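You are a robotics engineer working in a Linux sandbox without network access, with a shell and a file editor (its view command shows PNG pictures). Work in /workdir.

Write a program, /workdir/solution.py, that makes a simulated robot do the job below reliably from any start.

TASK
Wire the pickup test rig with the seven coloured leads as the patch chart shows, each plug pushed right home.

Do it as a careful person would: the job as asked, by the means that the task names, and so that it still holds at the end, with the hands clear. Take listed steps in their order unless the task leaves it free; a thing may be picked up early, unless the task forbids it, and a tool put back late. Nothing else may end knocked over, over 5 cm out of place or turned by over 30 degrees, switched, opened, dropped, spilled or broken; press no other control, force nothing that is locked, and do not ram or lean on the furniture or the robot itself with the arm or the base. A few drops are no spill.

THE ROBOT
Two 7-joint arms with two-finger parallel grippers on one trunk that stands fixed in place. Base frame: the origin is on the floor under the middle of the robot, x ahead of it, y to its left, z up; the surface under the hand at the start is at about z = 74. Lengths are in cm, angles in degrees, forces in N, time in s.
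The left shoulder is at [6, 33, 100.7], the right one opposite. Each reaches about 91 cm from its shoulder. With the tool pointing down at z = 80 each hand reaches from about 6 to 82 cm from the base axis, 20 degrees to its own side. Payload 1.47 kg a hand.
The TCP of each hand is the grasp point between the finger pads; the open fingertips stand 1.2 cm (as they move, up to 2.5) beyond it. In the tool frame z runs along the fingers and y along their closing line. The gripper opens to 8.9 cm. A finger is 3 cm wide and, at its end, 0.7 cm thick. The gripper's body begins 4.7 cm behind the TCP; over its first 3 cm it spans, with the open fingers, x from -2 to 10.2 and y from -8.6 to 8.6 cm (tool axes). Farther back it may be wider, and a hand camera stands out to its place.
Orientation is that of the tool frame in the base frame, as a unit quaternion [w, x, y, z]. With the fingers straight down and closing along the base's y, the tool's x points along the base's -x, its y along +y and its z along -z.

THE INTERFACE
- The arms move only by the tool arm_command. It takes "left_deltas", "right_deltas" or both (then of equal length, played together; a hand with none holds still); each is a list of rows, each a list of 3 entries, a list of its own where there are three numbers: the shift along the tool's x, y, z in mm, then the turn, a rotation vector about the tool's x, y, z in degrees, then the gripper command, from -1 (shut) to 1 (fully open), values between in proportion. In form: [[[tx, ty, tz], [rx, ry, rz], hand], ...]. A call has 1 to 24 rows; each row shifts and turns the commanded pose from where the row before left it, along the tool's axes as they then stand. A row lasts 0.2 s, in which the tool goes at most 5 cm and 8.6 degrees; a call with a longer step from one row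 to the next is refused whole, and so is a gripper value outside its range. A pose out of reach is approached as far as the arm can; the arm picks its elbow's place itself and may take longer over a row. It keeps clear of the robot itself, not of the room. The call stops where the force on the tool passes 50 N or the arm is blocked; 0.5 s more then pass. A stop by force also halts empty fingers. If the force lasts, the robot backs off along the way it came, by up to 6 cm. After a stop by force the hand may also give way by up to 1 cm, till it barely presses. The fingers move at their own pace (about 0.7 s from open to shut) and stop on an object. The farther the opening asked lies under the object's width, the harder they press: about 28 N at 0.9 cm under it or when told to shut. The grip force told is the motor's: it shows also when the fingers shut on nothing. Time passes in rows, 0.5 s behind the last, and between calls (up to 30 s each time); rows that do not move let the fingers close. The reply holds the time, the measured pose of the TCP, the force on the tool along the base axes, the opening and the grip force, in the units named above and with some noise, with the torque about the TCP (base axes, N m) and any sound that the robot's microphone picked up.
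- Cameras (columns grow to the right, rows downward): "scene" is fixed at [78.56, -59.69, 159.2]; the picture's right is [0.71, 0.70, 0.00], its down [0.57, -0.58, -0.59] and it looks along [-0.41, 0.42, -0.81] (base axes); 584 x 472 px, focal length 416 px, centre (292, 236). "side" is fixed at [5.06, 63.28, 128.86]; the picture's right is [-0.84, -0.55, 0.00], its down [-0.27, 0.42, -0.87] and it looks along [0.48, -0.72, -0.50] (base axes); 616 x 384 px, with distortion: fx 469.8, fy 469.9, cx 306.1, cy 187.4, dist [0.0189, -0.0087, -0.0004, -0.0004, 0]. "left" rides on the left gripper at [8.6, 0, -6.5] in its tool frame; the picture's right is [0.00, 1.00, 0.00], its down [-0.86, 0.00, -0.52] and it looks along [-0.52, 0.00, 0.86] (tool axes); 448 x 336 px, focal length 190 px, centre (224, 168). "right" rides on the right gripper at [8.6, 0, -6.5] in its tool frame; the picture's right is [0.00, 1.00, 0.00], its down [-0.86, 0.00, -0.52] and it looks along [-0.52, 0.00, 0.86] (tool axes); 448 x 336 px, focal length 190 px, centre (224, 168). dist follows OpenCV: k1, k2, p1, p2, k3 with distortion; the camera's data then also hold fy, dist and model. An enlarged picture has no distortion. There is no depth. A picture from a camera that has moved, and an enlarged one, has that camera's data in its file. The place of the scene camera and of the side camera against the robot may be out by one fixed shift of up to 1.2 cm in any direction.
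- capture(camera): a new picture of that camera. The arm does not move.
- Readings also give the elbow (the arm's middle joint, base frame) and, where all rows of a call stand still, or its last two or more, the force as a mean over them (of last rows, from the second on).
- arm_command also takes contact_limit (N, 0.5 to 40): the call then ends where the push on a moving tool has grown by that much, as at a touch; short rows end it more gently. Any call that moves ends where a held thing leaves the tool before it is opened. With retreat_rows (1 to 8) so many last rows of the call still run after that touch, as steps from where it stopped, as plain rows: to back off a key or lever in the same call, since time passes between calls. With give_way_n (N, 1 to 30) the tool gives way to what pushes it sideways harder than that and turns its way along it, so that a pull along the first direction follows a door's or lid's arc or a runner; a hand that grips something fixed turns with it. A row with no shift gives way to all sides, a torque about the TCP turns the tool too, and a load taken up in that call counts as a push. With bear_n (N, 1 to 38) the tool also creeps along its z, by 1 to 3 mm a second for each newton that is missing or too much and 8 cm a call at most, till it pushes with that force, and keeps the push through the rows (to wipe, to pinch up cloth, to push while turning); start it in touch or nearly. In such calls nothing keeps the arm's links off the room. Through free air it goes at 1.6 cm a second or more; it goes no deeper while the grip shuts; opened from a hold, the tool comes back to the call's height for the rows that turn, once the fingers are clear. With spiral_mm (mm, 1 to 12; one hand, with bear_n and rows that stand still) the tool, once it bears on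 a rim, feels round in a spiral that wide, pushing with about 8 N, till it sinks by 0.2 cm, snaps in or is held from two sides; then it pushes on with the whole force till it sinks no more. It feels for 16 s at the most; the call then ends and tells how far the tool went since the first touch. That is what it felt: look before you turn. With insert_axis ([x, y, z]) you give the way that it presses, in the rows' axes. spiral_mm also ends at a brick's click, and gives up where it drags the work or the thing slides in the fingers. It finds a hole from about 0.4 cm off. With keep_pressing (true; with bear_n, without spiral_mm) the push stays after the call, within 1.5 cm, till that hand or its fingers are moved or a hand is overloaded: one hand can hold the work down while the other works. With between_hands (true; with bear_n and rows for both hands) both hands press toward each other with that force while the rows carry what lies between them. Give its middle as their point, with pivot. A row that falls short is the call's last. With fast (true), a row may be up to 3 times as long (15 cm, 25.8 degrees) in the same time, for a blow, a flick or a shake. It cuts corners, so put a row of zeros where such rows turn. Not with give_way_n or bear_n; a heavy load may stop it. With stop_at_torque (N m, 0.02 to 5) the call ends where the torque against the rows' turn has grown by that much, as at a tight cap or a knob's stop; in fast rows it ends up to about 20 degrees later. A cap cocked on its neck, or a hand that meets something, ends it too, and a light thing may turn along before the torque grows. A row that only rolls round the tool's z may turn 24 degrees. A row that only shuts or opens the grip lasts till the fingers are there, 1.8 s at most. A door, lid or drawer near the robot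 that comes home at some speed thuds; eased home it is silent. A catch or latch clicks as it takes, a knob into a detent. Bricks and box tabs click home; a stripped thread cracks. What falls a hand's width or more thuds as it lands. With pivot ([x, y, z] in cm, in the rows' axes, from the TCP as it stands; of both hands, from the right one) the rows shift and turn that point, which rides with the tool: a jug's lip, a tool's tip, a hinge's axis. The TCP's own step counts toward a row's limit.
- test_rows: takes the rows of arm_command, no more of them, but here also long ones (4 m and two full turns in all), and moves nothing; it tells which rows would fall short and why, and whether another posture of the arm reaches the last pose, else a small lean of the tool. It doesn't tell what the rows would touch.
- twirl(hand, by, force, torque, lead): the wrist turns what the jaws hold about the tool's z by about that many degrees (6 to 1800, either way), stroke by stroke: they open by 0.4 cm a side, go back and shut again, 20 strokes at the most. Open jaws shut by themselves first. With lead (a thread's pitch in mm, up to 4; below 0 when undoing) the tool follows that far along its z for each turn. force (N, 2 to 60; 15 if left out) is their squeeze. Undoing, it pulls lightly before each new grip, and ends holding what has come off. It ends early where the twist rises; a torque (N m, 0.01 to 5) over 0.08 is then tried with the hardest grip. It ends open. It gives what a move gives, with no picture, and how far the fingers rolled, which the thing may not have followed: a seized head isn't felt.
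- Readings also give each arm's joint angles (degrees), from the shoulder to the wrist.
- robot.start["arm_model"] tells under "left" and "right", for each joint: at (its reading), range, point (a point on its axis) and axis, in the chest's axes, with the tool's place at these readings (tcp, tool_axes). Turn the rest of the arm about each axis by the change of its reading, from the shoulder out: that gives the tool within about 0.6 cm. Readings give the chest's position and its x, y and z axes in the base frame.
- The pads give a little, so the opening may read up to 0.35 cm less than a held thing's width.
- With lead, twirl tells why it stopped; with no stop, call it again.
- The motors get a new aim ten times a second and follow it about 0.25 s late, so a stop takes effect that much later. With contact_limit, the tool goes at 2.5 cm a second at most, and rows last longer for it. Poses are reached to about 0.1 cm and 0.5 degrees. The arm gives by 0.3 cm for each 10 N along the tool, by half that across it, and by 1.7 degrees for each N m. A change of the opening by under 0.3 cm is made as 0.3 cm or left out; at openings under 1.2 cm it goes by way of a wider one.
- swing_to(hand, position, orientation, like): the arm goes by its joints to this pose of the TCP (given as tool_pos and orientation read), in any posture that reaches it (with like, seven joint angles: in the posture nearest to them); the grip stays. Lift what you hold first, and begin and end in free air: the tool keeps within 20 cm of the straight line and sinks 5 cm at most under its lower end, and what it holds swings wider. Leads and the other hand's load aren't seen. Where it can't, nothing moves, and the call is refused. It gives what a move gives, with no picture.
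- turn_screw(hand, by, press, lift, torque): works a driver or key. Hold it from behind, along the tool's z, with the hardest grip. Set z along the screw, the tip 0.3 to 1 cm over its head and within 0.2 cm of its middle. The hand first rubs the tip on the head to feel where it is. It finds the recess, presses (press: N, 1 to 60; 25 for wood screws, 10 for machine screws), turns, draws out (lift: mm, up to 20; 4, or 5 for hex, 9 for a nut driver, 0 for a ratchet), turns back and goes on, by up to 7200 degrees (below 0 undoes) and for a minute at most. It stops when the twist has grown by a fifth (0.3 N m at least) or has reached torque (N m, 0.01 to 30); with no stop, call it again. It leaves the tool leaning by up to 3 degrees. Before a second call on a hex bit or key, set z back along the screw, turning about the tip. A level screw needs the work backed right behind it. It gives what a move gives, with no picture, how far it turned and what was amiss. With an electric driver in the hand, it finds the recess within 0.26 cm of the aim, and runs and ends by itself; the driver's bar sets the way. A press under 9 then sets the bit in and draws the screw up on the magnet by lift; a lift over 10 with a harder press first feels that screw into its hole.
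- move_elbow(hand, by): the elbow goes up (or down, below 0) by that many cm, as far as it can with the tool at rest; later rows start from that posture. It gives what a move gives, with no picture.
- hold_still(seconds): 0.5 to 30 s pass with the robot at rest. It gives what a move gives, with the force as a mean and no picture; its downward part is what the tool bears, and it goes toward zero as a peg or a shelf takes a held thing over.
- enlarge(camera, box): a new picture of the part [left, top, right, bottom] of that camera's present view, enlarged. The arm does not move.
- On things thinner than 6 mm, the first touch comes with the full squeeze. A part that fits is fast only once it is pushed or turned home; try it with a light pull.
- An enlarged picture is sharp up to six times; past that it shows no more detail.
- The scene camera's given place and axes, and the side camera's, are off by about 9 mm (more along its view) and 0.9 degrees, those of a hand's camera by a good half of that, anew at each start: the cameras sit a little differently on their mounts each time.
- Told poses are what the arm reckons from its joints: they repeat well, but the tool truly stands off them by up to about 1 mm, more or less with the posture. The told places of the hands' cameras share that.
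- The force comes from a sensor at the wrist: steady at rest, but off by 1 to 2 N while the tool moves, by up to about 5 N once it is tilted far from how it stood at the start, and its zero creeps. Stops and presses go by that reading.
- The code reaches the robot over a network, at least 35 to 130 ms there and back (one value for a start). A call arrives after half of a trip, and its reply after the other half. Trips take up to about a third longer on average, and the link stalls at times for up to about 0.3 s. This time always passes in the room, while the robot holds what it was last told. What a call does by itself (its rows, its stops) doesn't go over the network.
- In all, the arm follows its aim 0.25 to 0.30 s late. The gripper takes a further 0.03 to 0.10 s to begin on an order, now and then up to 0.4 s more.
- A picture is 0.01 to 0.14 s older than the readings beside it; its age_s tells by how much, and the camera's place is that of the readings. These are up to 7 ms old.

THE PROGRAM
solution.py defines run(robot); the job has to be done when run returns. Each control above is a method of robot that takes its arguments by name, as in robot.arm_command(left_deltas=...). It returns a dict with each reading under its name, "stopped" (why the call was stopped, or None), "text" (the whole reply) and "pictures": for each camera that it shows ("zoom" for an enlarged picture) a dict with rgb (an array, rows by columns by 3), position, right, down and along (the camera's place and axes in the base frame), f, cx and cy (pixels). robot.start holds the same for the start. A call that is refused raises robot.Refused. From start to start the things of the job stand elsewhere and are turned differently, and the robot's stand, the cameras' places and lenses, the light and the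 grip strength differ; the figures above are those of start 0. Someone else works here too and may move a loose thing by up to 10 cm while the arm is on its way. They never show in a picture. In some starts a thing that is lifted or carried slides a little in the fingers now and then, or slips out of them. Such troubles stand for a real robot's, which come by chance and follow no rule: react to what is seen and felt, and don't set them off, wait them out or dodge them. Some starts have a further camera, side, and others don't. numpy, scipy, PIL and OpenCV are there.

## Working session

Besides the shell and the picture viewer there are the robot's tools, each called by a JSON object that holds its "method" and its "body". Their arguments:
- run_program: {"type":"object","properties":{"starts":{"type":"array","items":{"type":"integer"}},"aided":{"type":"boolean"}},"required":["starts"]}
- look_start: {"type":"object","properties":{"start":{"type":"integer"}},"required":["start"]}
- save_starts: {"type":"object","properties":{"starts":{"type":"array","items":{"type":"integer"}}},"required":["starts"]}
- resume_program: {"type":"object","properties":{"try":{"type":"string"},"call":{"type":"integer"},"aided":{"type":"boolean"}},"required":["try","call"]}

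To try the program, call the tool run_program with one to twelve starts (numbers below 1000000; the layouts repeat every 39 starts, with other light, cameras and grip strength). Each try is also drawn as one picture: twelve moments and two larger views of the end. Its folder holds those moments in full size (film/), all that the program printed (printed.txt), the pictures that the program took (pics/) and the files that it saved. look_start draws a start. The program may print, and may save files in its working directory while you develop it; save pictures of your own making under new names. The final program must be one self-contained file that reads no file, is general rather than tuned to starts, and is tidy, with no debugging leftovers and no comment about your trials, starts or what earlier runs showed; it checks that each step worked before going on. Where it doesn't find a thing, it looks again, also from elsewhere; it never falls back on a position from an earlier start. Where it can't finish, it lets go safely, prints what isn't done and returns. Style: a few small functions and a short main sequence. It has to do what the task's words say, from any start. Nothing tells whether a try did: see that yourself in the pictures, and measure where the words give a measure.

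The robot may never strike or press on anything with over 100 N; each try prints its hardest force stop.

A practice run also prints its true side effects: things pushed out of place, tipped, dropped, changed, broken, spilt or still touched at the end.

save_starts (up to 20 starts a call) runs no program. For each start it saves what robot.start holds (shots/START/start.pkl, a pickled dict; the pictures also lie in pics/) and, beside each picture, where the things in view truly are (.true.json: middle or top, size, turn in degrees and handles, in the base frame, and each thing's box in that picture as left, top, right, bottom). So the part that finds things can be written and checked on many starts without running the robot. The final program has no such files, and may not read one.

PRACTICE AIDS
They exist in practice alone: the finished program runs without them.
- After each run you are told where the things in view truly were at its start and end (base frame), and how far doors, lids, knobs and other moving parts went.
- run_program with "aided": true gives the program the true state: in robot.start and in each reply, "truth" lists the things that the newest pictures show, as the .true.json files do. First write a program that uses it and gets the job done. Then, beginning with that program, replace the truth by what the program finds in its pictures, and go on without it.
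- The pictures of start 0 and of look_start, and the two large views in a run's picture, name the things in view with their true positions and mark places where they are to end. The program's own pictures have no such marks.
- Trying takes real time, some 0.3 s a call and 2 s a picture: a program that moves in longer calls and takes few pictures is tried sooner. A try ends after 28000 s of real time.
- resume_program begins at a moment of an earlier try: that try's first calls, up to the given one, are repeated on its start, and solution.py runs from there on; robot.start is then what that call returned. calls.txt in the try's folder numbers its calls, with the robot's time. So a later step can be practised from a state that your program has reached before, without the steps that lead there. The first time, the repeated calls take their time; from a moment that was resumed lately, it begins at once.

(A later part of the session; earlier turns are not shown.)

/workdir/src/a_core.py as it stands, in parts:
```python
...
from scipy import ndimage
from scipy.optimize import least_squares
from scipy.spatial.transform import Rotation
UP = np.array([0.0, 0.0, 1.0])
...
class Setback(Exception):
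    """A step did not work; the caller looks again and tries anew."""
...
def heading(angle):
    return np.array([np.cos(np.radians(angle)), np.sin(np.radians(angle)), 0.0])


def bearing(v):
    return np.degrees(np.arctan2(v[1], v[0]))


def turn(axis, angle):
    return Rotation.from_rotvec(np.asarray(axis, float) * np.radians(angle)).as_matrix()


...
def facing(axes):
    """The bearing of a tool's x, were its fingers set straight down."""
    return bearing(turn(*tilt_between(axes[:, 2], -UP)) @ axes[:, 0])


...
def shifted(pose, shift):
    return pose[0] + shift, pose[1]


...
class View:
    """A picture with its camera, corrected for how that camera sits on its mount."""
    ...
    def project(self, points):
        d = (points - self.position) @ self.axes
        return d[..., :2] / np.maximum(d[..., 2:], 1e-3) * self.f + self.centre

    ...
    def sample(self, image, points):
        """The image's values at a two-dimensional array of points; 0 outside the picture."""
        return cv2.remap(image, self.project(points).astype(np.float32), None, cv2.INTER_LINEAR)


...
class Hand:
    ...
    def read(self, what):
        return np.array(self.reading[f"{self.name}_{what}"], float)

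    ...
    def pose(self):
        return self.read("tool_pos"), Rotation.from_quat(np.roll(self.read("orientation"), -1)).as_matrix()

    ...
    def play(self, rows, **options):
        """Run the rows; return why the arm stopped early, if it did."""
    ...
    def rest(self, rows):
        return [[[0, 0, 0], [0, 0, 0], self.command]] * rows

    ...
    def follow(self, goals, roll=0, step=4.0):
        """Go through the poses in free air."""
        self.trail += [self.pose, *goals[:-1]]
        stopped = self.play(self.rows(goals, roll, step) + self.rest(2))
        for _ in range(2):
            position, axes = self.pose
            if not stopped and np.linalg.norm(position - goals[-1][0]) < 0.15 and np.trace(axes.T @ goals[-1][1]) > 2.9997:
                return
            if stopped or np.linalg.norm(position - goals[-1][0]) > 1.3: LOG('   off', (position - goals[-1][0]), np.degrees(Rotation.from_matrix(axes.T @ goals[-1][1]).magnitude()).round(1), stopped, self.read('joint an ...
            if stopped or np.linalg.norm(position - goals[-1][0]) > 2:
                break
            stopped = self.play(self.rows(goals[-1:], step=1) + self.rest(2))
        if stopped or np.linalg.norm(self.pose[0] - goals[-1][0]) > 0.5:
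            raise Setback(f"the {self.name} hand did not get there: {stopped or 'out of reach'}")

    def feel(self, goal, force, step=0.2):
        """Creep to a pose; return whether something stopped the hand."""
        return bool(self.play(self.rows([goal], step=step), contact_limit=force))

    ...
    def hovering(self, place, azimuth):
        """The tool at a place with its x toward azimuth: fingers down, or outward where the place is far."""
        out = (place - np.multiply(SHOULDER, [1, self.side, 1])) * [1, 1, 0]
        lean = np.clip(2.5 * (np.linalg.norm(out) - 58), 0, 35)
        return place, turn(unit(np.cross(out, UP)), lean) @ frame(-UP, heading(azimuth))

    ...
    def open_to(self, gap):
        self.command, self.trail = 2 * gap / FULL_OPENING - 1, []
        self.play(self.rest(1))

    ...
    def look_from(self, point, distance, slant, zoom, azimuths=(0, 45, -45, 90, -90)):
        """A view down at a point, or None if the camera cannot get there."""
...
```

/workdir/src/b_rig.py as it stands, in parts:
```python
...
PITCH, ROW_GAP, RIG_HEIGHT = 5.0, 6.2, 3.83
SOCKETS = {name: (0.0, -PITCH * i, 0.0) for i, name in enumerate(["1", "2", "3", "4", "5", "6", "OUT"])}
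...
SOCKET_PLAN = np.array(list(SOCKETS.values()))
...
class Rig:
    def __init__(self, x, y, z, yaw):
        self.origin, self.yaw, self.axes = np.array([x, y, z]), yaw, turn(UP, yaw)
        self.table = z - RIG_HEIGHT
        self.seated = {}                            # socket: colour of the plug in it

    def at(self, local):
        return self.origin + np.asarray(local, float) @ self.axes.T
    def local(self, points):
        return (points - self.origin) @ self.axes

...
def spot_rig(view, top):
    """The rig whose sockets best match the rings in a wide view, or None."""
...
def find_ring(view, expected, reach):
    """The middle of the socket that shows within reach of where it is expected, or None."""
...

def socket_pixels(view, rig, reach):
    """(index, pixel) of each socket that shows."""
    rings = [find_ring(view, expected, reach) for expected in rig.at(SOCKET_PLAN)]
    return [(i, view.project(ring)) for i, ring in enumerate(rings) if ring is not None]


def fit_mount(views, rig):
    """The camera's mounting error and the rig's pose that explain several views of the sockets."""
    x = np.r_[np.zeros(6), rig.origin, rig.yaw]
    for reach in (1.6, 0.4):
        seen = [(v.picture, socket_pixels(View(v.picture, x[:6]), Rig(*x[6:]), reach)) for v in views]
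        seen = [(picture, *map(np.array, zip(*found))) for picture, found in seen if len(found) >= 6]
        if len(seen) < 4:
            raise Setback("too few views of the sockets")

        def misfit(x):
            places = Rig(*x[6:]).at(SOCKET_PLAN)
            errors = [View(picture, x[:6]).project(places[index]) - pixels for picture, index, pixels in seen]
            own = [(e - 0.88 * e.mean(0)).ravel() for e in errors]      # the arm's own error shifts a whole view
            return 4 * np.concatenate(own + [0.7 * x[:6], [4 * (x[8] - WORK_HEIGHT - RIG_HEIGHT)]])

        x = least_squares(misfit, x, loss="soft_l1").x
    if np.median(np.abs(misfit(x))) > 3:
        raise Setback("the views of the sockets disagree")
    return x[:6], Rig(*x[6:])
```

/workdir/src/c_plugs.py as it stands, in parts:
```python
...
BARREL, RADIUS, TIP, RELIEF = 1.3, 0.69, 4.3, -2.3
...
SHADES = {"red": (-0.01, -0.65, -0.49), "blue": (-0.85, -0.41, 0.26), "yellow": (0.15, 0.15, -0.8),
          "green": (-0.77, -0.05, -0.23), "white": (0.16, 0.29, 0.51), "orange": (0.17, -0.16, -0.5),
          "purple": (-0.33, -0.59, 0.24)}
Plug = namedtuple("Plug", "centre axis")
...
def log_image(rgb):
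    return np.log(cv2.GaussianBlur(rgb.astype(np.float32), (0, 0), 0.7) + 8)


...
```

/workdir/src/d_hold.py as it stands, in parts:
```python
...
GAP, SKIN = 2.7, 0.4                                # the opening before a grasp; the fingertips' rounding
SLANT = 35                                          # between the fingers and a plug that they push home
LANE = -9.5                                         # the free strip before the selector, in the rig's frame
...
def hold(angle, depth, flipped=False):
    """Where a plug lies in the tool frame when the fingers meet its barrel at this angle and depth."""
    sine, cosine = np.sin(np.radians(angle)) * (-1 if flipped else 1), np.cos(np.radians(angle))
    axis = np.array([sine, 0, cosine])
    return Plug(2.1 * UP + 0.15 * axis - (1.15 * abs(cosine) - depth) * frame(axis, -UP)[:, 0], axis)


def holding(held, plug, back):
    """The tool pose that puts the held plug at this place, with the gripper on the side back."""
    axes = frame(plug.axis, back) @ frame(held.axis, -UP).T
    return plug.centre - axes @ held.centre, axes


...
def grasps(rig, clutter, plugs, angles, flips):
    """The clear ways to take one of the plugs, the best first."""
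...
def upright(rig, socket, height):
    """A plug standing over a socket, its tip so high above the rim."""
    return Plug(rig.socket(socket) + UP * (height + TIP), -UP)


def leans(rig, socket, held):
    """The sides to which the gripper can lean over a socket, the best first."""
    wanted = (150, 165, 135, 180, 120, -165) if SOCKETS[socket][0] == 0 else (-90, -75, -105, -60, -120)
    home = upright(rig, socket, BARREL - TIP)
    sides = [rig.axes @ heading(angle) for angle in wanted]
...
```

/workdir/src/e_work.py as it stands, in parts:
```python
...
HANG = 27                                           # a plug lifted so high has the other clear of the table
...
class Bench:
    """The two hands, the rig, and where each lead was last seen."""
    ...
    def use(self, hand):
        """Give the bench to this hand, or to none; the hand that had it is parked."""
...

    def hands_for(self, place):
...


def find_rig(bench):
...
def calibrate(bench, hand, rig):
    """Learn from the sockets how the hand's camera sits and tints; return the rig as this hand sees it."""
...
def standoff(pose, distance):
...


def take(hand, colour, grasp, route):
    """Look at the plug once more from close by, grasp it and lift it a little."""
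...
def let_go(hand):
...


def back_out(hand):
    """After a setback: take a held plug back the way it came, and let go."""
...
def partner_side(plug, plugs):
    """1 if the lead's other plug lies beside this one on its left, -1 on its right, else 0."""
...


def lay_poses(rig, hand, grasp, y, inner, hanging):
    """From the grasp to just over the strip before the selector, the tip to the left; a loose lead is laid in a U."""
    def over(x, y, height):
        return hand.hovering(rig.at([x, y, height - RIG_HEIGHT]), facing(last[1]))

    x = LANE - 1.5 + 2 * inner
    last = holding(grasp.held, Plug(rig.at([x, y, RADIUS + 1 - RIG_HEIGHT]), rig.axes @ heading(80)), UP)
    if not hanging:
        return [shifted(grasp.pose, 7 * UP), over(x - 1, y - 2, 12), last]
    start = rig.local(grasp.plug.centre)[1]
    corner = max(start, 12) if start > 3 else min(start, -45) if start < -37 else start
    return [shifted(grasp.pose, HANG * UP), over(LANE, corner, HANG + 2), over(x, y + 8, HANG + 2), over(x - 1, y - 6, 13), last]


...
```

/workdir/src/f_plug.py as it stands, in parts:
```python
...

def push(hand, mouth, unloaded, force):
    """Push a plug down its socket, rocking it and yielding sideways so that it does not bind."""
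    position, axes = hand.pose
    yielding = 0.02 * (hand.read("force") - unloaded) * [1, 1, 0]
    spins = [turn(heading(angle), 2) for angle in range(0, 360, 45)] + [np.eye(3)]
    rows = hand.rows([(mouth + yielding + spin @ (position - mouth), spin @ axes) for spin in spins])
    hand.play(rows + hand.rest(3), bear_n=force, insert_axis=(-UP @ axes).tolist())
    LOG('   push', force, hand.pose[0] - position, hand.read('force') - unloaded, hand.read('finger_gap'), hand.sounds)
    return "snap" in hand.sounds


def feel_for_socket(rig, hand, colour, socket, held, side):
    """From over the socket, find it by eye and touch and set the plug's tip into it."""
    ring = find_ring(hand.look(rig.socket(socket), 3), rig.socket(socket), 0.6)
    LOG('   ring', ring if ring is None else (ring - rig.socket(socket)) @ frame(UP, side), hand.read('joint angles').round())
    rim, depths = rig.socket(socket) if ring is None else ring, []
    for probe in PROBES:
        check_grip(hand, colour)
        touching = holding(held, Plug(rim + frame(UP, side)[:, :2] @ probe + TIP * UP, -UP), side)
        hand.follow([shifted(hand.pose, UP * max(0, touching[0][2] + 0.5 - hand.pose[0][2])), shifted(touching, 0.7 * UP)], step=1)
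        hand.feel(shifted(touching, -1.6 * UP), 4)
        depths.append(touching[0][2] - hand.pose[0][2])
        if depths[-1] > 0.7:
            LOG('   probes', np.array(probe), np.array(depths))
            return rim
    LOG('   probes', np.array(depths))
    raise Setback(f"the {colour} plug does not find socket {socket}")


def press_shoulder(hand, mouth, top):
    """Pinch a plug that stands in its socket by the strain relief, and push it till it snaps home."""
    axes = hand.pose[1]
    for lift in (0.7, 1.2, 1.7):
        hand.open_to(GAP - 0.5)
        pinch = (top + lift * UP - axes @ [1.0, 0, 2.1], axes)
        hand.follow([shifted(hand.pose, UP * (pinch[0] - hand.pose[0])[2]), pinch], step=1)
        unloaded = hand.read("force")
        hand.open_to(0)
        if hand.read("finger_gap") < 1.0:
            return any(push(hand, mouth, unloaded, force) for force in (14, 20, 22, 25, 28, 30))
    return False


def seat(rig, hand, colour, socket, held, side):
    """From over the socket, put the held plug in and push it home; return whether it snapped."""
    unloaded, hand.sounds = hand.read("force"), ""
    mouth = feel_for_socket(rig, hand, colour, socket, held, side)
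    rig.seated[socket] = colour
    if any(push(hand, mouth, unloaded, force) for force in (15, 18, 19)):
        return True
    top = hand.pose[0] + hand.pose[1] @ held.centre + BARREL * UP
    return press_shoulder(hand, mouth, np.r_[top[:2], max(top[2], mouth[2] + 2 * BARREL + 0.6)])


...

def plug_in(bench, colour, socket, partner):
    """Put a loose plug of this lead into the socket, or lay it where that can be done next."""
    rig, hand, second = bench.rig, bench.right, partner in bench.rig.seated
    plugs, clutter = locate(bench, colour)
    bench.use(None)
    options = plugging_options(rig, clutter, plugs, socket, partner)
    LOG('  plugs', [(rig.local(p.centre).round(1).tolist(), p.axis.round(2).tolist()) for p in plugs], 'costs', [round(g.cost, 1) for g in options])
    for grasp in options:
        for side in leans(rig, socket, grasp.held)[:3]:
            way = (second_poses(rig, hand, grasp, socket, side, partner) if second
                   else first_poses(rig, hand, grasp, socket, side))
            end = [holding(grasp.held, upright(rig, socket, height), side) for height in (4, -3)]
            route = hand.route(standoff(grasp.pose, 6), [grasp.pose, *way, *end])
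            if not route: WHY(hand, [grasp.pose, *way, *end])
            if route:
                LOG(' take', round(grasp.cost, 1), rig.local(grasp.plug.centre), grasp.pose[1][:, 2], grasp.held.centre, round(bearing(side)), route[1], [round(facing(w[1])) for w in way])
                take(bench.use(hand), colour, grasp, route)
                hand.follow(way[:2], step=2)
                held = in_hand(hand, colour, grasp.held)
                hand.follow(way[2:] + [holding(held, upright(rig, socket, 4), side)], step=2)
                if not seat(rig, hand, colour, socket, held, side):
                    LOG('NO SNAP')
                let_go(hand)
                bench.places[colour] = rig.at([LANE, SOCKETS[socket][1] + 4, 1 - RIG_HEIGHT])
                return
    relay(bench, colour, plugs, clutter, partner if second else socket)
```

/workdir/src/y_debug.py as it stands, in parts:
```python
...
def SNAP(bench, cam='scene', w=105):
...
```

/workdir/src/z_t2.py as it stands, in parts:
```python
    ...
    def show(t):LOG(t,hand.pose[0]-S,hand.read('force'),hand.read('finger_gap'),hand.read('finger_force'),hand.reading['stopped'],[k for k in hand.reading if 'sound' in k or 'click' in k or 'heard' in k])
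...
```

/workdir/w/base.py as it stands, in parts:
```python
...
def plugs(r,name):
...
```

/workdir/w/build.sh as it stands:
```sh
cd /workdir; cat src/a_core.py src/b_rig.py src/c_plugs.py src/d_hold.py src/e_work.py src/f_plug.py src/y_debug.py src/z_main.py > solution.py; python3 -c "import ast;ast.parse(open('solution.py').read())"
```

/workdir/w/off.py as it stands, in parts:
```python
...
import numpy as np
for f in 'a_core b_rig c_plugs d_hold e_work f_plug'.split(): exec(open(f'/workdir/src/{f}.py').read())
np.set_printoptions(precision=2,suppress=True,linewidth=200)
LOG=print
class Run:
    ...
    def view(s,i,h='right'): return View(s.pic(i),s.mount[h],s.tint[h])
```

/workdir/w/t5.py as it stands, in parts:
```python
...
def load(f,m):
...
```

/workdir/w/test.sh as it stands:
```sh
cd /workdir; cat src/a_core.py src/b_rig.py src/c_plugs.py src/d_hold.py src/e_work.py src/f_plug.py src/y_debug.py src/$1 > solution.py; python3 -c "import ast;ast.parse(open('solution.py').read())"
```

View /workdir/w/m.png

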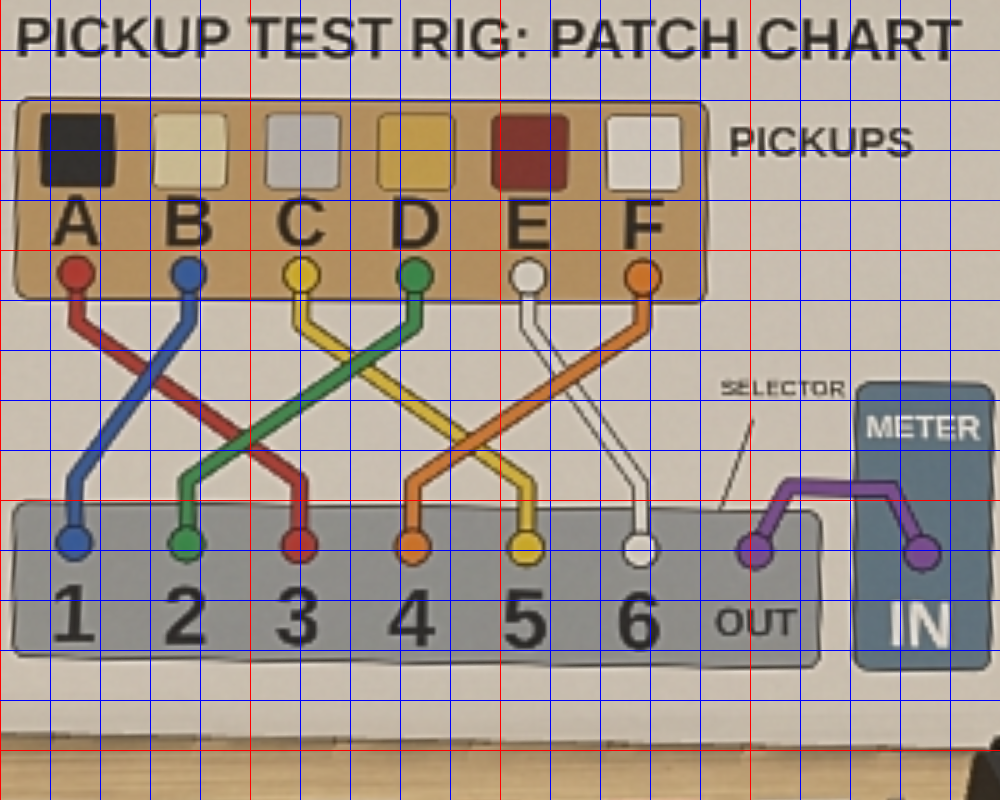

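```bash
cd /workdir && cat > src/c_chart.py <<'E'


# ---------------------------------------------------------------- the chart

# On the sheet, from the middle of its foot: the dot of each socket, and the panels as (left, right, low, high, shade).
DOTS = {name: (4.53 * i - 17, height) for names, height in ((list("123456") + ["OUT"], 8), ("ABCDEF", 19))
        for i, name in enumerate(names)} | {"IN": (16.85, 8)}
PANELS = [(-19.4, 8.3, 17.9, 26, (-0.13, -0.32, -0.67)), (-19.5, 12.8, 3.5, 9.7, (-0.38, -0.31, -0.25)),
          (14.1, 19.7, 3.2, 14.7, (-0.78, -0.52, -0.33))]


def spot_dots(view, rig):
    """Where the dots lie on the sheet that leans behind the rig, or None if it does not show."""
    u, v = np.mgrid[-20.5:20.5:0.25, 2:27:0.25]
    template = sum(((u > left) & (u < right) & (v > low) & (v < high))[..., None] * np.float32(shade)
                   for left, right, low, high, shade in PANELS)
    image, plane, best = log_image(view.rgb), np.moveaxis(np.mgrid[-38:38:0.25, 0:29:0.25], 0, -1), (0.5, None)
    for x, yaw in product(np.arange(18, 36, 0.7), np.arange(-20, 21, 2)):
        foot, axes = rig.at([x, -17, -RIG_HEIGHT]), np.array([[0, -1, 0], [0.5, 0, 0.866]]) @ turn(UP, rig.yaw + yaw).T
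        _, score, _, at = cv2.minMaxLoc(cv2.matchTemplate(view.sample(image, foot + plane @ axes), template, cv2.TM_CCOEFF_NORMED))
        if score > best[0]:
            best = (score, foot + (plane[at[::-1]] - [u.min(), v.min()] + list(DOTS.values())) @ axes)
    LOG('   chart', round(best[0], 2))
    return best[1]


def chart_wiring(view, rig):
    """(colour, selector's socket, other socket) for each lead, or None if the view leaves doubt."""
    dots = spot_dots(view, rig)
    if dots is None:
        return None
    seen, shades = view.sample(log_image(view.rgb), dots[None])[0], np.array(list(SHADES.values()))
    misses = np.linalg.norm((seen - seen.mean(0))[:, None] - (shades - shades.mean(0)), axis=2)
    rows = [linear_sum_assignment(half) for half in (misses[:7], misses[7:])]
    LOG('   misses', [half[row].max().round(2) for half, row in zip((misses[:7], misses[7:]), rows)])
    if max(half[row].max() for half, row in zip((misses[:7], misses[7:]), rows)) > 0.5:
        return None
    names, near, far = list(DOTS), list(rows[0][1]), rows[1][1]
    return [(list(SHADES)[colour], names[near.index(colour)], names[7 + i]) for i, colour in enumerate(far)]
E
sed -i 's/from scipy.optimize import least_squares/from scipy.optimize import least_squares, linear_sum_assignment/' src/a_core.py
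sed -i 's/src\/c_plugs.py/src\/c_plugs.py src\/c_chart.py/' w/build.sh w/test.sh; sed -i 's/c_plugs d_hold/c_plugs c_chart d_hold/' w/off.py
cat > w/ch1.py <<'E'
exec(open('w/off.py').read())
import pickle,time
for f in sorted(glob.glob('runs/00[89]*/d.pkl')):
    d=pickle.load(open(f,'rb'));t=time.time()
    w=chart_wiring(View(d['chart'],d['mountright']),Rig(*d['rigright']))
    print(f,w and ' '.join(c[:2]+a+b for c,a,b in w),round(time.time()-t,1))
E
python3 w/ch1.py
```

```text
   chart 0.67
   misses [np.float64(0.22), np.float64(0.18)]
runs/008_start0/d.pkl re3A bl1B ye5C gr2D wh6E or4F puOUTIN 3.2
   chart 0.62
   misses [np.float64(0.18), np.float64(0.17)]
runs/008_start24/d.pkl re3A bl1B ye5C gr2D wh6E or4F puOUTIN 3.1
   chart 0.58
   misses [np.float64(0.24), np.float64(0.23)]
runs/009_start1/d.pkl re3A bl1B ye5C gr2D wh6E or4F puOUTIN 3.1
   chart 0.61
   misses [np.float64(0.19), np.float64(0.2)]
runs/009_start10/d.pkl re3A bl1B ye5C gr2D wh6E or4F puOUTIN 2.9
   chart 0.59
   misses [np.float64(0.27), np.float64(0.18)]
runs/009_start11/d.pkl re3A bl1B ye5C gr2D wh6E or4F puOUTIN 3.2
   chart 0.65
   misses [np.float64(0.2), np.float64(0.23)]
runs/009_start12/d.pkl re3A bl1B ye5C gr2D wh6E or4F puOUTIN 3.2
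   chart 0.66
   misses [np.float64(0.23), np.float64(0.26)]
runs/009_start14/d.pkl re3A bl1B ye5C gr2D wh6E or4F puOUTIN 3.2
   chart 0.62
   misses [np.float64(0.26), np.float64(0.17)]
runs/009_start26/d.pkl re3A bl1B ye5C gr2D wh6E or4F puOUTIN 3.2
   chart 0.64
   misses [np.float64(0.28), np.float64(0.2)]
runs/009_start27/d.pkl re3A bl1B ye5C gr2D wh6E or4F puOUTIN 3.1
   chart 0.67
   misses [np.float64(0.27), np.float64(0.17)]
runs/009_start3/d.pkl re3A bl1B ye5C gr2D wh6E or4F puOUTIN 3.0
   chart 0.66
   misses [np.float64(0.26), np.float64(0.21)]
runs/009_start4/d.pkl re3A bl1B ye5C gr2D wh6E or4F puOUTIN 3.2
   chart 0.52
   misses [np.float64(0.97), np.float64(0.89)]
runs/009_start5/d.pkl None 3.2
```

```bash
cd /workdir && cat > w/ch2.py <<'E'
exec(open('w/off.py').read())
import pickle,time
d=pickle.load(open('runs/009_start5/d.pkl','rb'))
v=View(d['chart'],d['mountright']);rig=Rig(*d['rigright']);p=spot_dots(v,rig);print(rig.local(p)[[0,6,7,13]],d['mountright'])
im=cv2.resize(v.rgb[...,::-1],None,fx=2,fy=2)
for q in v.project(p):cv2.circle(im,tuple((q*2).astype(int)),3,(255,255,0),-1)
cv2.imwrite('w/m.png',im)
E
python3 w/ch2.py
```

```text
   chart 0.52
[[ 26.52   2.25   2.45]
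 [ 26.52 -24.93   2.45]
 [ 32.02   2.25  11.97]
 [ 26.52 -31.6    2.45]] [-0.4  -0.45 -0.16 -0.27  0.08  0.06]
```

View /workdir/w/m.png

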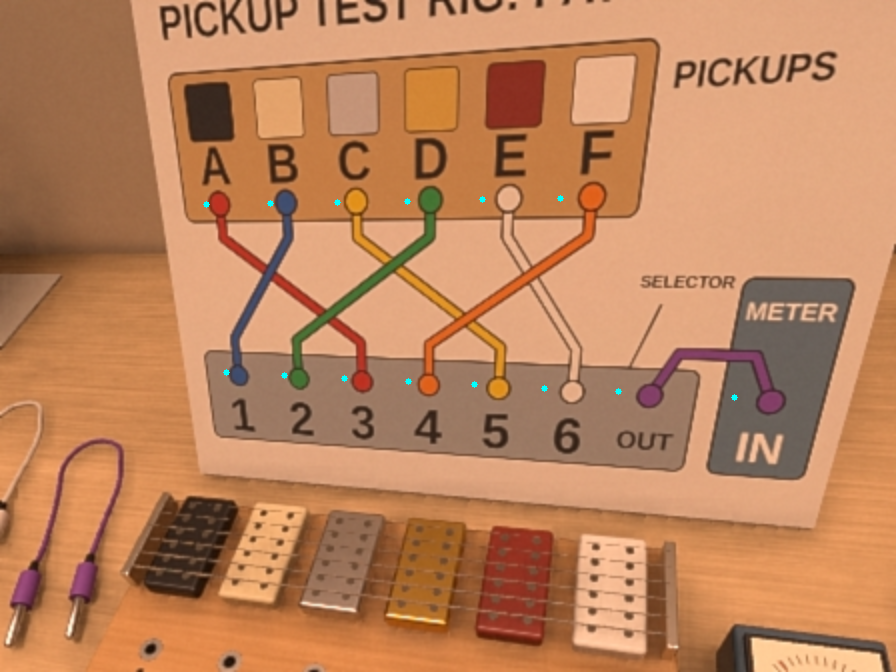

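```bash
cd /workdir && python3 - <<'E'
s=open('src/c_chart.py').read()
s=s.replace("""    image, plane, best = log_image(view.rgb), np.moveaxis(np.mgrid[-38:38:0.25, 0:29:0.25], 0, -1), (0.5, None)
""","""    image = log_image(view.rgb)
    image -= np.median(image, (0, 1))
    plane, best = np.moveaxis(np.mgrid[-38:38:0.25, 0:29:0.25], 0, -1), (0.45, None)
""")
s+='''

def read_chart(hand, rig):
    for y, distance, slant in [(-17, 40, 0.6), (-17, 44, 0.35), (-25, 42, 0.8), (-9, 42, 0.8), (-17, 36, 0.2)]:
        view = hand.look_from(rig.at([32, y, 9]), distance, (slant, 0), 1.4, (0, 20, -20))
        wiring = view and chart_wiring(view, rig)
        if wiring:
            return wiring
    raise Setback("the chart cannot be read")
'''
open('src/c_chart.py','w').write(s)
E
python3 w/ch1.py | grep -v misses | tail -4
cat > w/cal2.py <<'E'
exec(open('w/off.py').read())
import pickle,time
for f in ['runs/008_start24/d.pkl','runs/009_start12/d.pkl']:
    d=pickle.load(open(f,'rb'))
    rig=spot_rig(View(d['wide'],np.zeros(6)),77.83);print(rig.origin,rig.yaw,d['rigright'])
    for h in ('right','left'):
        vs=[View(p,np.zeros(6)) for p in d['cal'+h]]
        print(h,[len(socket_pixels(v,rig,1.6)) for v in vs],[len(socket_pixels(v,Rig(*d['rigright']),1.6)) for v in vs],d.get('mount'+h))
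        try: m,r=fit_mount(vs,rig);print(m,r.origin,r.yaw)
        except Setback as e: print(e)
E
python3 w/cal2.py
```

```text
   chart 0.66
runs/009_start4/d.pkl re3A bl1B ye5C gr2D wh6E or4F puOUTIN 2.9
   chart 0.62
runs/009_start5/d.pkl re3A bl1B ye5C gr2D wh6E or4F puOUTIN 3.3
[57.13 -0.87 77.83] 0.0 [57.99 -1.06 77.86 -0.04]
right [8, 9, 14, 12, 10] [7, 9, 14, 11, 9] [ 0.18 -0.32 -0.38  0.33 -0.13 -0.01]
too few views of the sockets
left [10, 7, 14, 9, 9] [10, 7, 14, 9, 9] [-0.09  0.11 -1.57  0.16 -0.02  0.1 ]
[-0.08  0.05 -1.57  0.15 -0.04  0.12] [57.98 -1.11 77.83] 0.20649666941289743
[52.4   9.3  77.83] 0.0 [53.12  8.66 77.89 -0.22]
right [11, 11, 14, 13, 11] [11, 11, 14, 13, 10] [ 0.28 -0.35 -0.46  0.16  0.27  0.22]
too few views of the sockets
left [14, 10, 14, 8, 10] [14, 10, 14, 8, 10] [ 0.15 -0.37  1.38 -0.49 -0.11 -0.3 ]
[ 0.09 -0.37  1.34 -0.46 -0.06 -0.13] [53.13  8.7  77.82] -0.03265284300936538
```

```bash
cd /workdir && cat > w/cal2.py <<'E'
exec(open('w/off.py').read())
import pickle,time
for f in ['runs/008_start24/d.pkl','runs/009_start12/d.pkl']:
    d=pickle.load(open(f,'rb'))
    rig=spot_rig(View(d['wide'],np.zeros(6)),77.83);R=Rig(*d['rigright'])
    for p in d['calright']:
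        v=View(p,np.zeros(6));w=View(p,d['mountright'])
        print(np.round(p['position'],1),[(i,np.round(np.linalg.norm(px-w.project(R.at(SOCKET_PLAN[i]))),1).item()) for i,px in socket_pixels(v,rig,1.6)])
E
python3 w/cal2.py
```

```text
[ 60.1 -17.8 109.8] [(6, 19.3), (7, 0.6), (8, 0.5), (9, 0.4), (10, 0.4), (11, 0.3), (12, 0.3), (13, 0.1)]
[ 60.1 -21.8 104.6] [(0, 0.1), (1, 0.3), (2, 0.3), (5, 0.2), (8, 0.1), (9, 0.0), (10, 0.0), (11, 0.0), (12, 0.1)]
[ 46.8 -17.6 111.3] [(0, 0.2), (1, 0.2), (2, 0.1), (3, 0.1), (4, 0.1), (5, 0.1), (6, 0.1), (7, 0.2), (8, 0.2), (9, 0.2), (10, 0.1), (11, 0.1), (12, 0.1), (13, 0.4)]
[ 57.4 -25.8 104.6] [(0, 0.3), (1, 0.2), (2, 0.2), (3, 0.3), (4, 0.0), (6, 25.7), (7, 0.3), (8, 0.2), (9, 0.2), (10, 0.1), (11, 0.1), (12, 0.2)]
[ 58.7 -31.2 104.6] [(0, 0.4), (1, 0.4), (2, 0.4), (6, 25.5), (7, 0.5), (8, 0.4), (9, 0.5), (10, 0.5), (11, 0.5), (12, 0.4)]
[ 55.4  -7.8 109.8] [(0, 0.5), (1, 0.5), (5, 0.5), (6, 19.6), (7, 0.4), (8, 0.4), (9, 0.4), (10, 0.4), (11, 0.3), (12, 0.3), (13, 0.7)]
[ 55.5 -11.8 104.6] [(0, 0.2), (1, 0.0), (2, 0.0), (3, 0.1), (4, 0.2), (5, 0.1), (8, 0.2), (9, 0.2), (10, 0.3), (11, 0.2), (12, 0.2)]
[ 42.2  -7.7 111.3] [(0, 0.2), (1, 0.2), (2, 0.2), (3, 0.2), (4, 0.3), (5, 0.3), (6, 0.3), (7, 0.3), (8, 0.3), (9, 0.3), (10, 0.3), (11, 0.3), (12, 0.3), (13, 0.1)]
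[ 52.8 -15.9 104.6] [(0, 0.2), (1, 0.2), (2, 0.2), (3, 0.2), (4, 0.1), (5, 0.2), (6, 25.8), (7, 0.2), (8, 0.2), (9, 0.1), (10, 0.1), (11, 0.1), (12, 0.1)]
[ 54.1 -21.3 104.6] [(0, 0.1), (1, 0.1), (2, 0.1), (3, 0.1), (6, 25.4), (7, 0.2), (8, 0.1), (9, 0.1), (10, 0.1), (11, 0.1), (12, 0.1)]
```

```bash
cd /workdir && python3 - <<'E'
s=open('src/b_rig.py').read()
a=s.index('def socket_pixels');b=s.index('def fit_mount')
s=s[:a]+'''def socket_pixels(view, rig, reach):
    """(index, pixel) of each socket that shows and keeps its place among the others."""
    places = rig.at(SOCKET_PLAN)
    rings = [(i, ring) for i, ring in enumerate(find_ring(view, place, reach) for place in places) if ring is not None]
    usual = np.median([ring - places[i] for i, ring in rings] or [0], 0)
    return [(i, view.project(ring)) for i, ring in rings if np.linalg.norm(ring - places[i] - usual) < 0.5 + reach / 4]


'''+s[b:]
open('src/b_rig.py','w').write(s)
E
cat > w/cal2.py <<'E'
exec(open('w/off.py').read())
import pickle,time
for f in sorted(glob.glob('runs/00[89]*/d.pkl')):
    d=pickle.load(open(f,'rb'))
    rig=spot_rig(View(d['wide'],np.zeros(6)),77.83);o=[]
    for h in ('right','left'):
        vs=[View(p,np.zeros(6)) for p in d['cal'+h]]
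        try: m,r=fit_mount(vs,rig);o.append(np.r_[r.origin,r.yaw])
        except Setback as e: o.append(str(e))
    print(f,*o)
E
python3 w/cal2.py
```

```text
runs/008_start0/d.pkl [42.99  3.53 77.84 -0.12] [42.88  3.66 77.83  0.09]
runs/008_start24/d.pkl [57.95 -1.12 77.82  0.06] [57.98 -1.11 77.83  0.21]
runs/009_start1/d.pkl [52.97  3.64 77.85  0.03] [52.97  3.68 77.85  0.16]
runs/009_start10/d.pkl [52.9  13.87 77.84  0.19] [53.03 13.88 77.82  0.05]
runs/009_start11/d.pkl [38.23 18.77 77.86 -0.13] [38.15 18.81 77.83 -0.16]
runs/009_start12/d.pkl [53.04  8.67 77.84  0.13] [53.13  8.7  77.82 -0.03]
runs/009_start14/d.pkl [57.86  3.7  77.85  0.29] [58.    3.72 77.84  0.27]
runs/009_start26/d.pkl [57.94  8.66 77.83  0.17] [57.97  8.72 77.81  0.23]
runs/009_start27/d.pkl [43.1  -1.16 77.86  0.07] [43.1  -1.21 77.83 -0.05]
runs/009_start3/d.pkl [53.    8.76 77.84 -0.07] [52.95  8.79 77.83 -0.01]
runs/009_start4/d.pkl [48.02 13.86 77.86  0.02] [48.01 13.79 77.81 -0.08]
runs/009_start5/d.pkl [42.99 18.62 77.83  0.05] [43.   18.65 77.82  0.02]
```

```bash
cd /workdir && python3 - <<'E'
s=open('src/f_plug.py').read()
a=s.index('def push(');b=s.index('def feel_for_socket')
s=s[:a]+'''def push(hand, forces):
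    """Push a plug down its socket, giving way sideways so that it does not bind; return whether it snapped home."""
    way, hand.sounds = dict(insert_axis=(-UP @ hand.pose[1]).tolist(), give_way_n=1.5), ""
    for force in forces:
        z = hand.pose[0][2]
        hand.play(hand.rest(10), bear_n=force, **way)
        LOG('   push', force, round(hand.pose[0][2] - z, 2), hand.read('force'), hand.read('finger_gap'), hand.sounds)
        if "snap" in hand.sounds:
            break
    hand.play(hand.rest(8), bear_n=2, **way)
    return "snap" in hand.sounds


'''+s[b:]
a=s.index('def press_shoulder(');b=s.index('def plug_in')
s=s[:a]+'''def pinching(top, axes):
    """The tool pose whose fingertips meet the strain relief over the barrel's top."""
    return top + 0.7 * UP - axes @ [1.0, 0, 2.1], axes


def press_shoulder(hand, top):
    """Pinch a plug that stands in its socket by the strain relief and push on its barrel; return whether it snapped."""
    for lift in (0, 0.5, 1.0):
        hand.open_to(GAP - 0.5)
        pinch = pinching(top + lift * UP, hand.pose[1])
        hand.follow([shifted(hand.pose, UP * (pinch[0] - hand.pose[0])[2]), pinch], step=1)
        hand.open_to(0)
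        if hand.read("finger_gap") < 1.0:
            return push(hand, (16, 20, 24, 28))
    return False


def seat(rig, hand, colour, socket, held, side):
    """From over the socket, put the held plug in and push it home."""
    mouth = feel_for_socket(rig, hand, colour, socket, held, side)
    rig.seated[socket] = colour
    rig.proud.add(socket)
    if not push(hand, (14, 17, 19, 21)):
        top = hand.pose[0] + hand.pose[1] @ held.centre + BARREL * UP
        if not press_shoulder(hand, np.r_[top[:2], max(top[2], mouth[2] + 2 * BARREL + 0.6)]):
            return
    rig.proud.remove(socket)


def press_again(bench, socket):
    """Come back to a plug that did not snap, as when its own cord lay under it."""
    rig, hand, held = bench.rig, bench.use(bench.right), hold(SLANTS[0], 0.2)
    top = rig.socket(socket) + (2 * BARREL + 0.6) * UP
    for side in leans(rig, socket, held):
        pinch = pinching(top, holding(held, upright(rig, socket, 0), side)[1])
        route = hand.route(standoff(pinch, 6), [pinch])
        if route:
            hand.open_to(GAP)
            hand.follow(*route)
            hand.follow([pinch], step=1)
            if press_shoulder(hand, top):
                rig.proud.remove(socket)
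            let_go(hand)
            return


def plugging_options(rig, clutter, plugs, socket, partner):
    """The slanted grasps that serve; a loose lead has to lie whole before its socket."""
    bend = 0
    if partner not in rig.seated:
        x, y, _ = (rig.local(np.array([plug.centre for plug in plugs])) - [0, SOCKETS[socket][1], 0]).T
        if len(plugs) < 2 or x.max() > -4 or np.abs(y).max() > 16:
            return []
        bend = 1 if SOCKETS[partner][1] > SOCKETS[socket][1] else -1      # the lead's U should open toward the partner
    options = [grasp for grasp in grasps(rig, clutter, plugs, SLANTS, (False,)) if grasp.cost < 6]
    return sorted(options, key=lambda grasp: grasp.cost + 10 * grasp.held.axis[0] + bend * partner_side(grasp.plug, plugs))[:6]


'''+s[b:]
s=s.replace("""                if not seat(rig, hand, colour, socket, held, side):
                    LOG('NO SNAP')
""","""                seat(rig, hand, colour, socket, held, side)
""")
s=s.replace("grasp.held.centre, round(bearing(side))","grasp.held.centre, grasp.held.axis[0].round(2), round(bearing(side))")
s=s.replace("def plug_in(bench, colour, socket, partner):","def plug_in(bench, colour, socket, partner, attempt):").replace("partner if second else socket)","partner if second else socket, attempt)")
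open('src/f_plug.py','w').write(s)

s=open('src/d_hold.py').read()
s=s.replace("SLANT = 35                                          #","SLANTS = (35, 45)                                   #")
open('src/d_hold.py','w').write(s)
s=open('src/b_rig.py').read()
s=s.replace("""        self.seated = {}                            # socket: colour of the plug in it
""","""        self.seated = {}                            # socket: colour of the plug in it
        self.proud = set()                          # the sockets whose plug has not snapped home
""")
open('src/b_rig.py','w').write(s)
s=open('src/a_core.py').read()
s=s.replace("goals[-1][0]) > 2:\n                break","goals[-1][0]) > 3.5:\n                break")
open('src/a_core.py','w').write(s)

s=open('src/e_work.py').read()
a=s.index('def lay_poses(')
s=s[:a]+'''def lay_poses(rig, hand, grasp, x, y, hanging):
    """From the grasp to just over the table at x and y, the tip to the left; a loose lead is laid in a U."""
    def over(x, y, height):
        return hand.hovering(rig.at([x, y, height - RIG_HEIGHT]), facing(last[1]))

    last = holding(grasp.held, Plug(rig.at([x, y, RADIUS + 1 - RIG_HEIGHT]), rig.axes @ heading(80)), UP)
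    if not hanging:
        return [shifted(grasp.pose, 7 * UP), over(x - 1, y - 2, 12), last]
    start = rig.local(grasp.plug.centre)[1]
    corner = max(start, 12) if start > 3 else min(start, -45) if start < -37 else start
    return [shifted(grasp.pose, HANG * UP), over(LANE, corner, HANG + 2), over(x, y + 8, HANG + 2), over(x - 1, y - 6, 13), last]


def relay(bench, colour, plugs, clutter, near, attempt):
    """Lay one of the plugs before the selector by the socket near, where the right hand can take it aslant."""
    rig, hanging = bench.rig, colour not in bench.rig.seated.values()
    options = grasps(rig, clutter, plugs, (90, 70, 110, 50), (False, True))
    options.sort(key=lambda grasp: grasp.cost + 2 * partner_side(grasp.plug, plugs))    # the U should bend toward the rig
    x, y = (-13, 8) if hanging else [(-9, 2), (-13, 8), (-9, -4)][attempt % 3]
    bench.use(None)
    for short, grasp, hand in product((0, 6, 12, 20), options[:8], bench.hands_for(plugs[0].centre)):
        inward = 2 * hanging * (1 + partner_side(grasp.plug, plugs))
        way = lay_poses(rig, hand, grasp, x + inward, SOCKETS[near][1] + y - short, hanging)
        route = hand.route(standoff(grasp.pose, 6), [grasp.pose] + way)
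        if route:
            LOG(' relay', hand.name, short, round(grasp.cost, 1), partner_side(grasp.plug, plugs), rig.local(grasp.plug.centre), grasp.plug.axis, grasp.held.axis, grasp.pose[1][:, 2])
            take(bench.use(hand), colour, grasp, route)
            bench.places[colour] = way[-1][0]
            hand.follow(way, step=2.5)
            hand.feel(shifted(hand.pose, -1.2 * UP), 3)
            let_go(hand)
            SNAP(bench)
            return
    raise Setback(f"no hand can take the {colour} lead")

'''
open('src/e_work.py','w').write(s)
E
cat > src/z_main.py <<'E'

def run(robot):
    bench = Bench(robot)
    rig = find_rig(bench)
    calibrate(bench, bench.left, rig)
    rig = bench.rig = calibrate(bench, bench.right, rig)
    wiring = read_chart(bench.right, rig)
    LOG(bench.rig.origin, bench.right.tint, bench.left.tint, wiring)
    for colour, *ends in wiring:
        for socket, partner in (ends, ends[::-1]):
            LOG(colour, socket, bench.right.reading['t'])
            for attempt in range(5):
                try:
                    plug_in(bench, colour, socket, partner, attempt)
                except Setback as e:
                    LOG('SETBACK', e, bench.busy and bench.busy.read('joint angles'))
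                    SNAP(bench)
                    if bench.busy:
                        back_out(bench.busy)
                    if 'not in sight' in str(e) and attempt: break
                if socket in bench.rig.seated:
                    bench.use(None)
                    SNAP(bench)
                    break
            if socket not in rig.seated:
                LOG('GIVEN UP', colour, socket)
                break
        for socket in rig.proud & set(ends):
            LOG('again', socket)
            try:
                press_again(bench, socket)
            except Setback as e:
                LOG('SETBACK', e)
                back_out(bench.busy)
    bench.use(None)
    SNAP(bench)
    LOG('END', len(rig.seated), rig.proud, bench.right.reading['t'])
E
sh w/build.sh
```

```text
(no output)
```

{"method": "run_program", "body": {"starts": [0,21,11]}}

```text
start 0: the program ran to its end; ended at 2443 s after 1906 calls; force stops 1, the hardest at 50 N; side effects: none; picture: runs/027_start0/film.png
truly, at the start (base frame, cm): green patch lead middle [30.7, 19.5, 74.4]; green plug middle [39.1, 24.6, 74.7], turned -70.0 degrees; green plug middle [40.3, 21.8, 74.7], turned -67.0 degrees; red patch lead middle [32.6, 14.9, 74.3]; red plug middle [42.6, 15.8, 74.7], turned -93.0 degrees; red plug middle [41.8, 11.8, 74.7], turned -96.0 degrees; white patch lead middle [60.1, 26.1, 74.3]; white plug middle [50.8, 29.5, 74.7], turned 82.0 degrees; white plug middle [50.2, 25.4, 74.7], turned 82.0 degrees; purple patch lead middle [65.8, 11.5, 74.3]; purple plug middle [57.4, 16.9, 74.7], turned 69.0 degrees; purple plug middle [55.9, 12.9, 74.7], turned 69.0 degrees; blue patch lead middle [26.7, -38.1, 74.3]; blue plug middle [33.6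, -31.0, 74.7], turned -56.0 degrees; blue plug middle [35.9, -34.5, 74.7], turned -56.0 degrees; orange patch lead middle [38.1, -50.1, 74.3]
truly, at the end (base frame, cm): green patch lead middle [29.5, -1.8, 74.3]; green plug middle [33.0, 6.9, 74.7], turned -32.0 degrees; green plug middle [30.4, 7.7, 74.7], turned 3.0 degrees; red patch lead middle [49.0, -1.4, 80.5]; red plug middle [45.3, -4.2, 78.3], turned 110.0 degrees; red plug middle [49.2, 3.8, 78.3], turned 133.0 degrees; white patch lead middle [32.6, -16.8, 74.4]; white plug middle [23.8, -13.4, 74.7], turned 81.0 degrees; white plug middle [25.7, -11.0, 74.7], turned 33.0 degrees; purple patch lead middle [47.2, -27.5, 87.2]; purple plug middle [49.2, -30.9, 78.1], turned 62.0 degrees; purple plug middle [43.0, -26.3, 78.1], turned 68.0 degrees; blue patch lead middle [47.5, 2.2, 87.5]; blue plug middle [49.2, -1.3, 78.1], turned 177.0 degrees; blue plug middle [43.0, 3.8, 78.1], turned 56.0 degrees; orange patch lead middle [48.2, -15.1, 86.7]

start 21: the program crashed; ended at 86 s after 59 calls; force stops 0; side effects: none; picture: runs/027_start21/film.png
truly, at the start (base frame, cm): green patch lead middle [39.7, 42.7, 74.3]; green plug middle [49.3, 40.0, 74.7], turned -118.0 degrees; green plug middle [47.3, 36.3, 74.7], turned -118.0 degrees; red patch lead middle [36.4, 29.5, 74.3]; red plug middle [46.2, 31.0, 74.7], turned -94.0 degrees; red plug middle [46.0, 26.8, 74.7], turned -94.0 degrees; white patch lead middle [71.6, 44.0, 74.3]; white plug middle [61.7, 44.4, 74.7], turned 99.0 degrees; white plug middle [62.4, 40.3, 74.7], turned 99.0 degrees; purple patch lead middle [68.8, 30.9, 74.3]; purple plug middle [59.6, 34.7, 74.7], turned 79.0 degrees; purple plug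 middle [58.8, 30.6, 74.7], turned 79.0 degrees; blue patch lead middle [36.8, -22.4, 74.3]; blue plug middle [44.1, -15.6, 74.7], turned -59.0 degrees; blue plug middle [46.2, -19.2, 74.7], turned -59.0 degrees; orange patch lead middle [36.0, -36.4, 74.2]
truly, at the end (base frame, cm): green patch lead middle [39.7, 42.7, 74.3]; green plug middle [49.3, 40.0, 74.7], turned -118.0 degrees; green plug middle [47.3, 36.3, 74.7], turned -118.0 degrees; red patch lead middle [36.4, 29.5, 74.3]; red plug middle [46.2, 31.0, 74.7], turned -94.0 degrees; red plug middle [46.0, 26.8, 74.7], turned -94.0 degrees; white patch lead middle [71.6, 44.0, 74.3]; white plug middle [61.7, 44.4, 74.7], turned 99.0 degrees; white plug middle [62.4, 40.3, 74.7], turned 99.0 degrees; purple patch lead middle [68.8, 30.9, 74.3]; purple plug middle [59.6, 34.7, 74.7], turned 79.0 degrees; purple plug middle [58.8, 30.6, 74.7], turned 79.0 degrees; blue patch lead middle [36.8, -22.4, 74.3]; blue plug middle [44.1, -15.6, 74.7], turned -59.0 degrees; blue plug middle [46.2, -19.2, 74.7], turned -59.0 degrees; orange patch lead middle [36.0, -36.4, 74.2]
Traceback (most recent call last):
  File "solution.py", line 1012, in run
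    wiring = read_chart(bench.right, rig)
  File "solution.py", line 523, in read_chart
    raise Setback("the chart cannot be read")
<run_path>.Setback: the chart cannot be read

start 11: the program ran to its end; ended at 2215 s after 1749 calls; force stops 0; side effects: none; picture: runs/027_start11/film.png
truly, at the start (base frame, cm): green patch lead middle [26.6, 36.1, 74.3]; green plug middle [35.5, 40.5, 74.7], turned -76.0 degrees; green plug middle [36.5, 36.4, 74.7], turned -76.0 degrees; red patch lead middle [27.0, 29.0, 74.3]; red plug middle [36.4, 32.0, 74.7], turned -84.0 degrees; red plug middle [36.9, 27.8, 74.7], turned -84.0 degrees; white patch lead middle [57.3, 42.7, 74.3]; white plug middle [47.4, 42.7, 74.7], turned 102.0 degrees; white plug middle [48.3, 38.6, 74.7], turned 102.0 degrees; purple patch lead middle [64.6, 26.2, 74.3]; purple plug middle [56.1, 30.5, 74.7], turned 67.0 degrees; purple plug middle [54.4, 26.6, 74.7], turned 67.0 degrees; blue patch lead middle [25.8, -29.3, 74.3]; blue plug middle [32.3, -21.8, 74.7], turned -53.0 degrees; blue plug middle [34.9, -25.1, 74.7], turned -53.0 degrees; orange patch lead middle [32.1, -38.6, 74.3]
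truly, at the end (base frame, cm): green patch lead middle [44.2, 15.0, 80.4]; green plug middle [46.5, 4.5, 78.5], turned -174.0 degrees; green plug middle [38.0, 13.8, 78.1], turned 36.0 degrees; red patch lead middle [38.2, 13.6, 82.6]; red plug middle [38.0, 8.8, 78.2], turned 65.0 degrees; red plug middle [42.3, 19.8, 79.8], turned 46.0 degrees; white patch lead middle [57.3, 42.7, 74.3]; white plug middle [47.4, 42.7, 74.7], turned 102.0 degrees; white plug middle [48.3, 38.6, 74.7], turned 102.0 degrees; purple patch lead middle [27.0, -12.7, 74.6]; purple plug middle [25.5, -2.4, 74.7], turned 156.0 degrees; purple plug middle [31.6, -4.5, 74.7], turned -171.0 degrees; blue patch lead middle [35.1, 15.2, 77.9]; blue plug middle [38.0, 18.8, 78.1], turned 64.0 degrees; blue plug middle [32.7, 25.1, 74.7], turned -169.0 degrees; orange patch lead middle [43.7, -0.2, 86.5]
```

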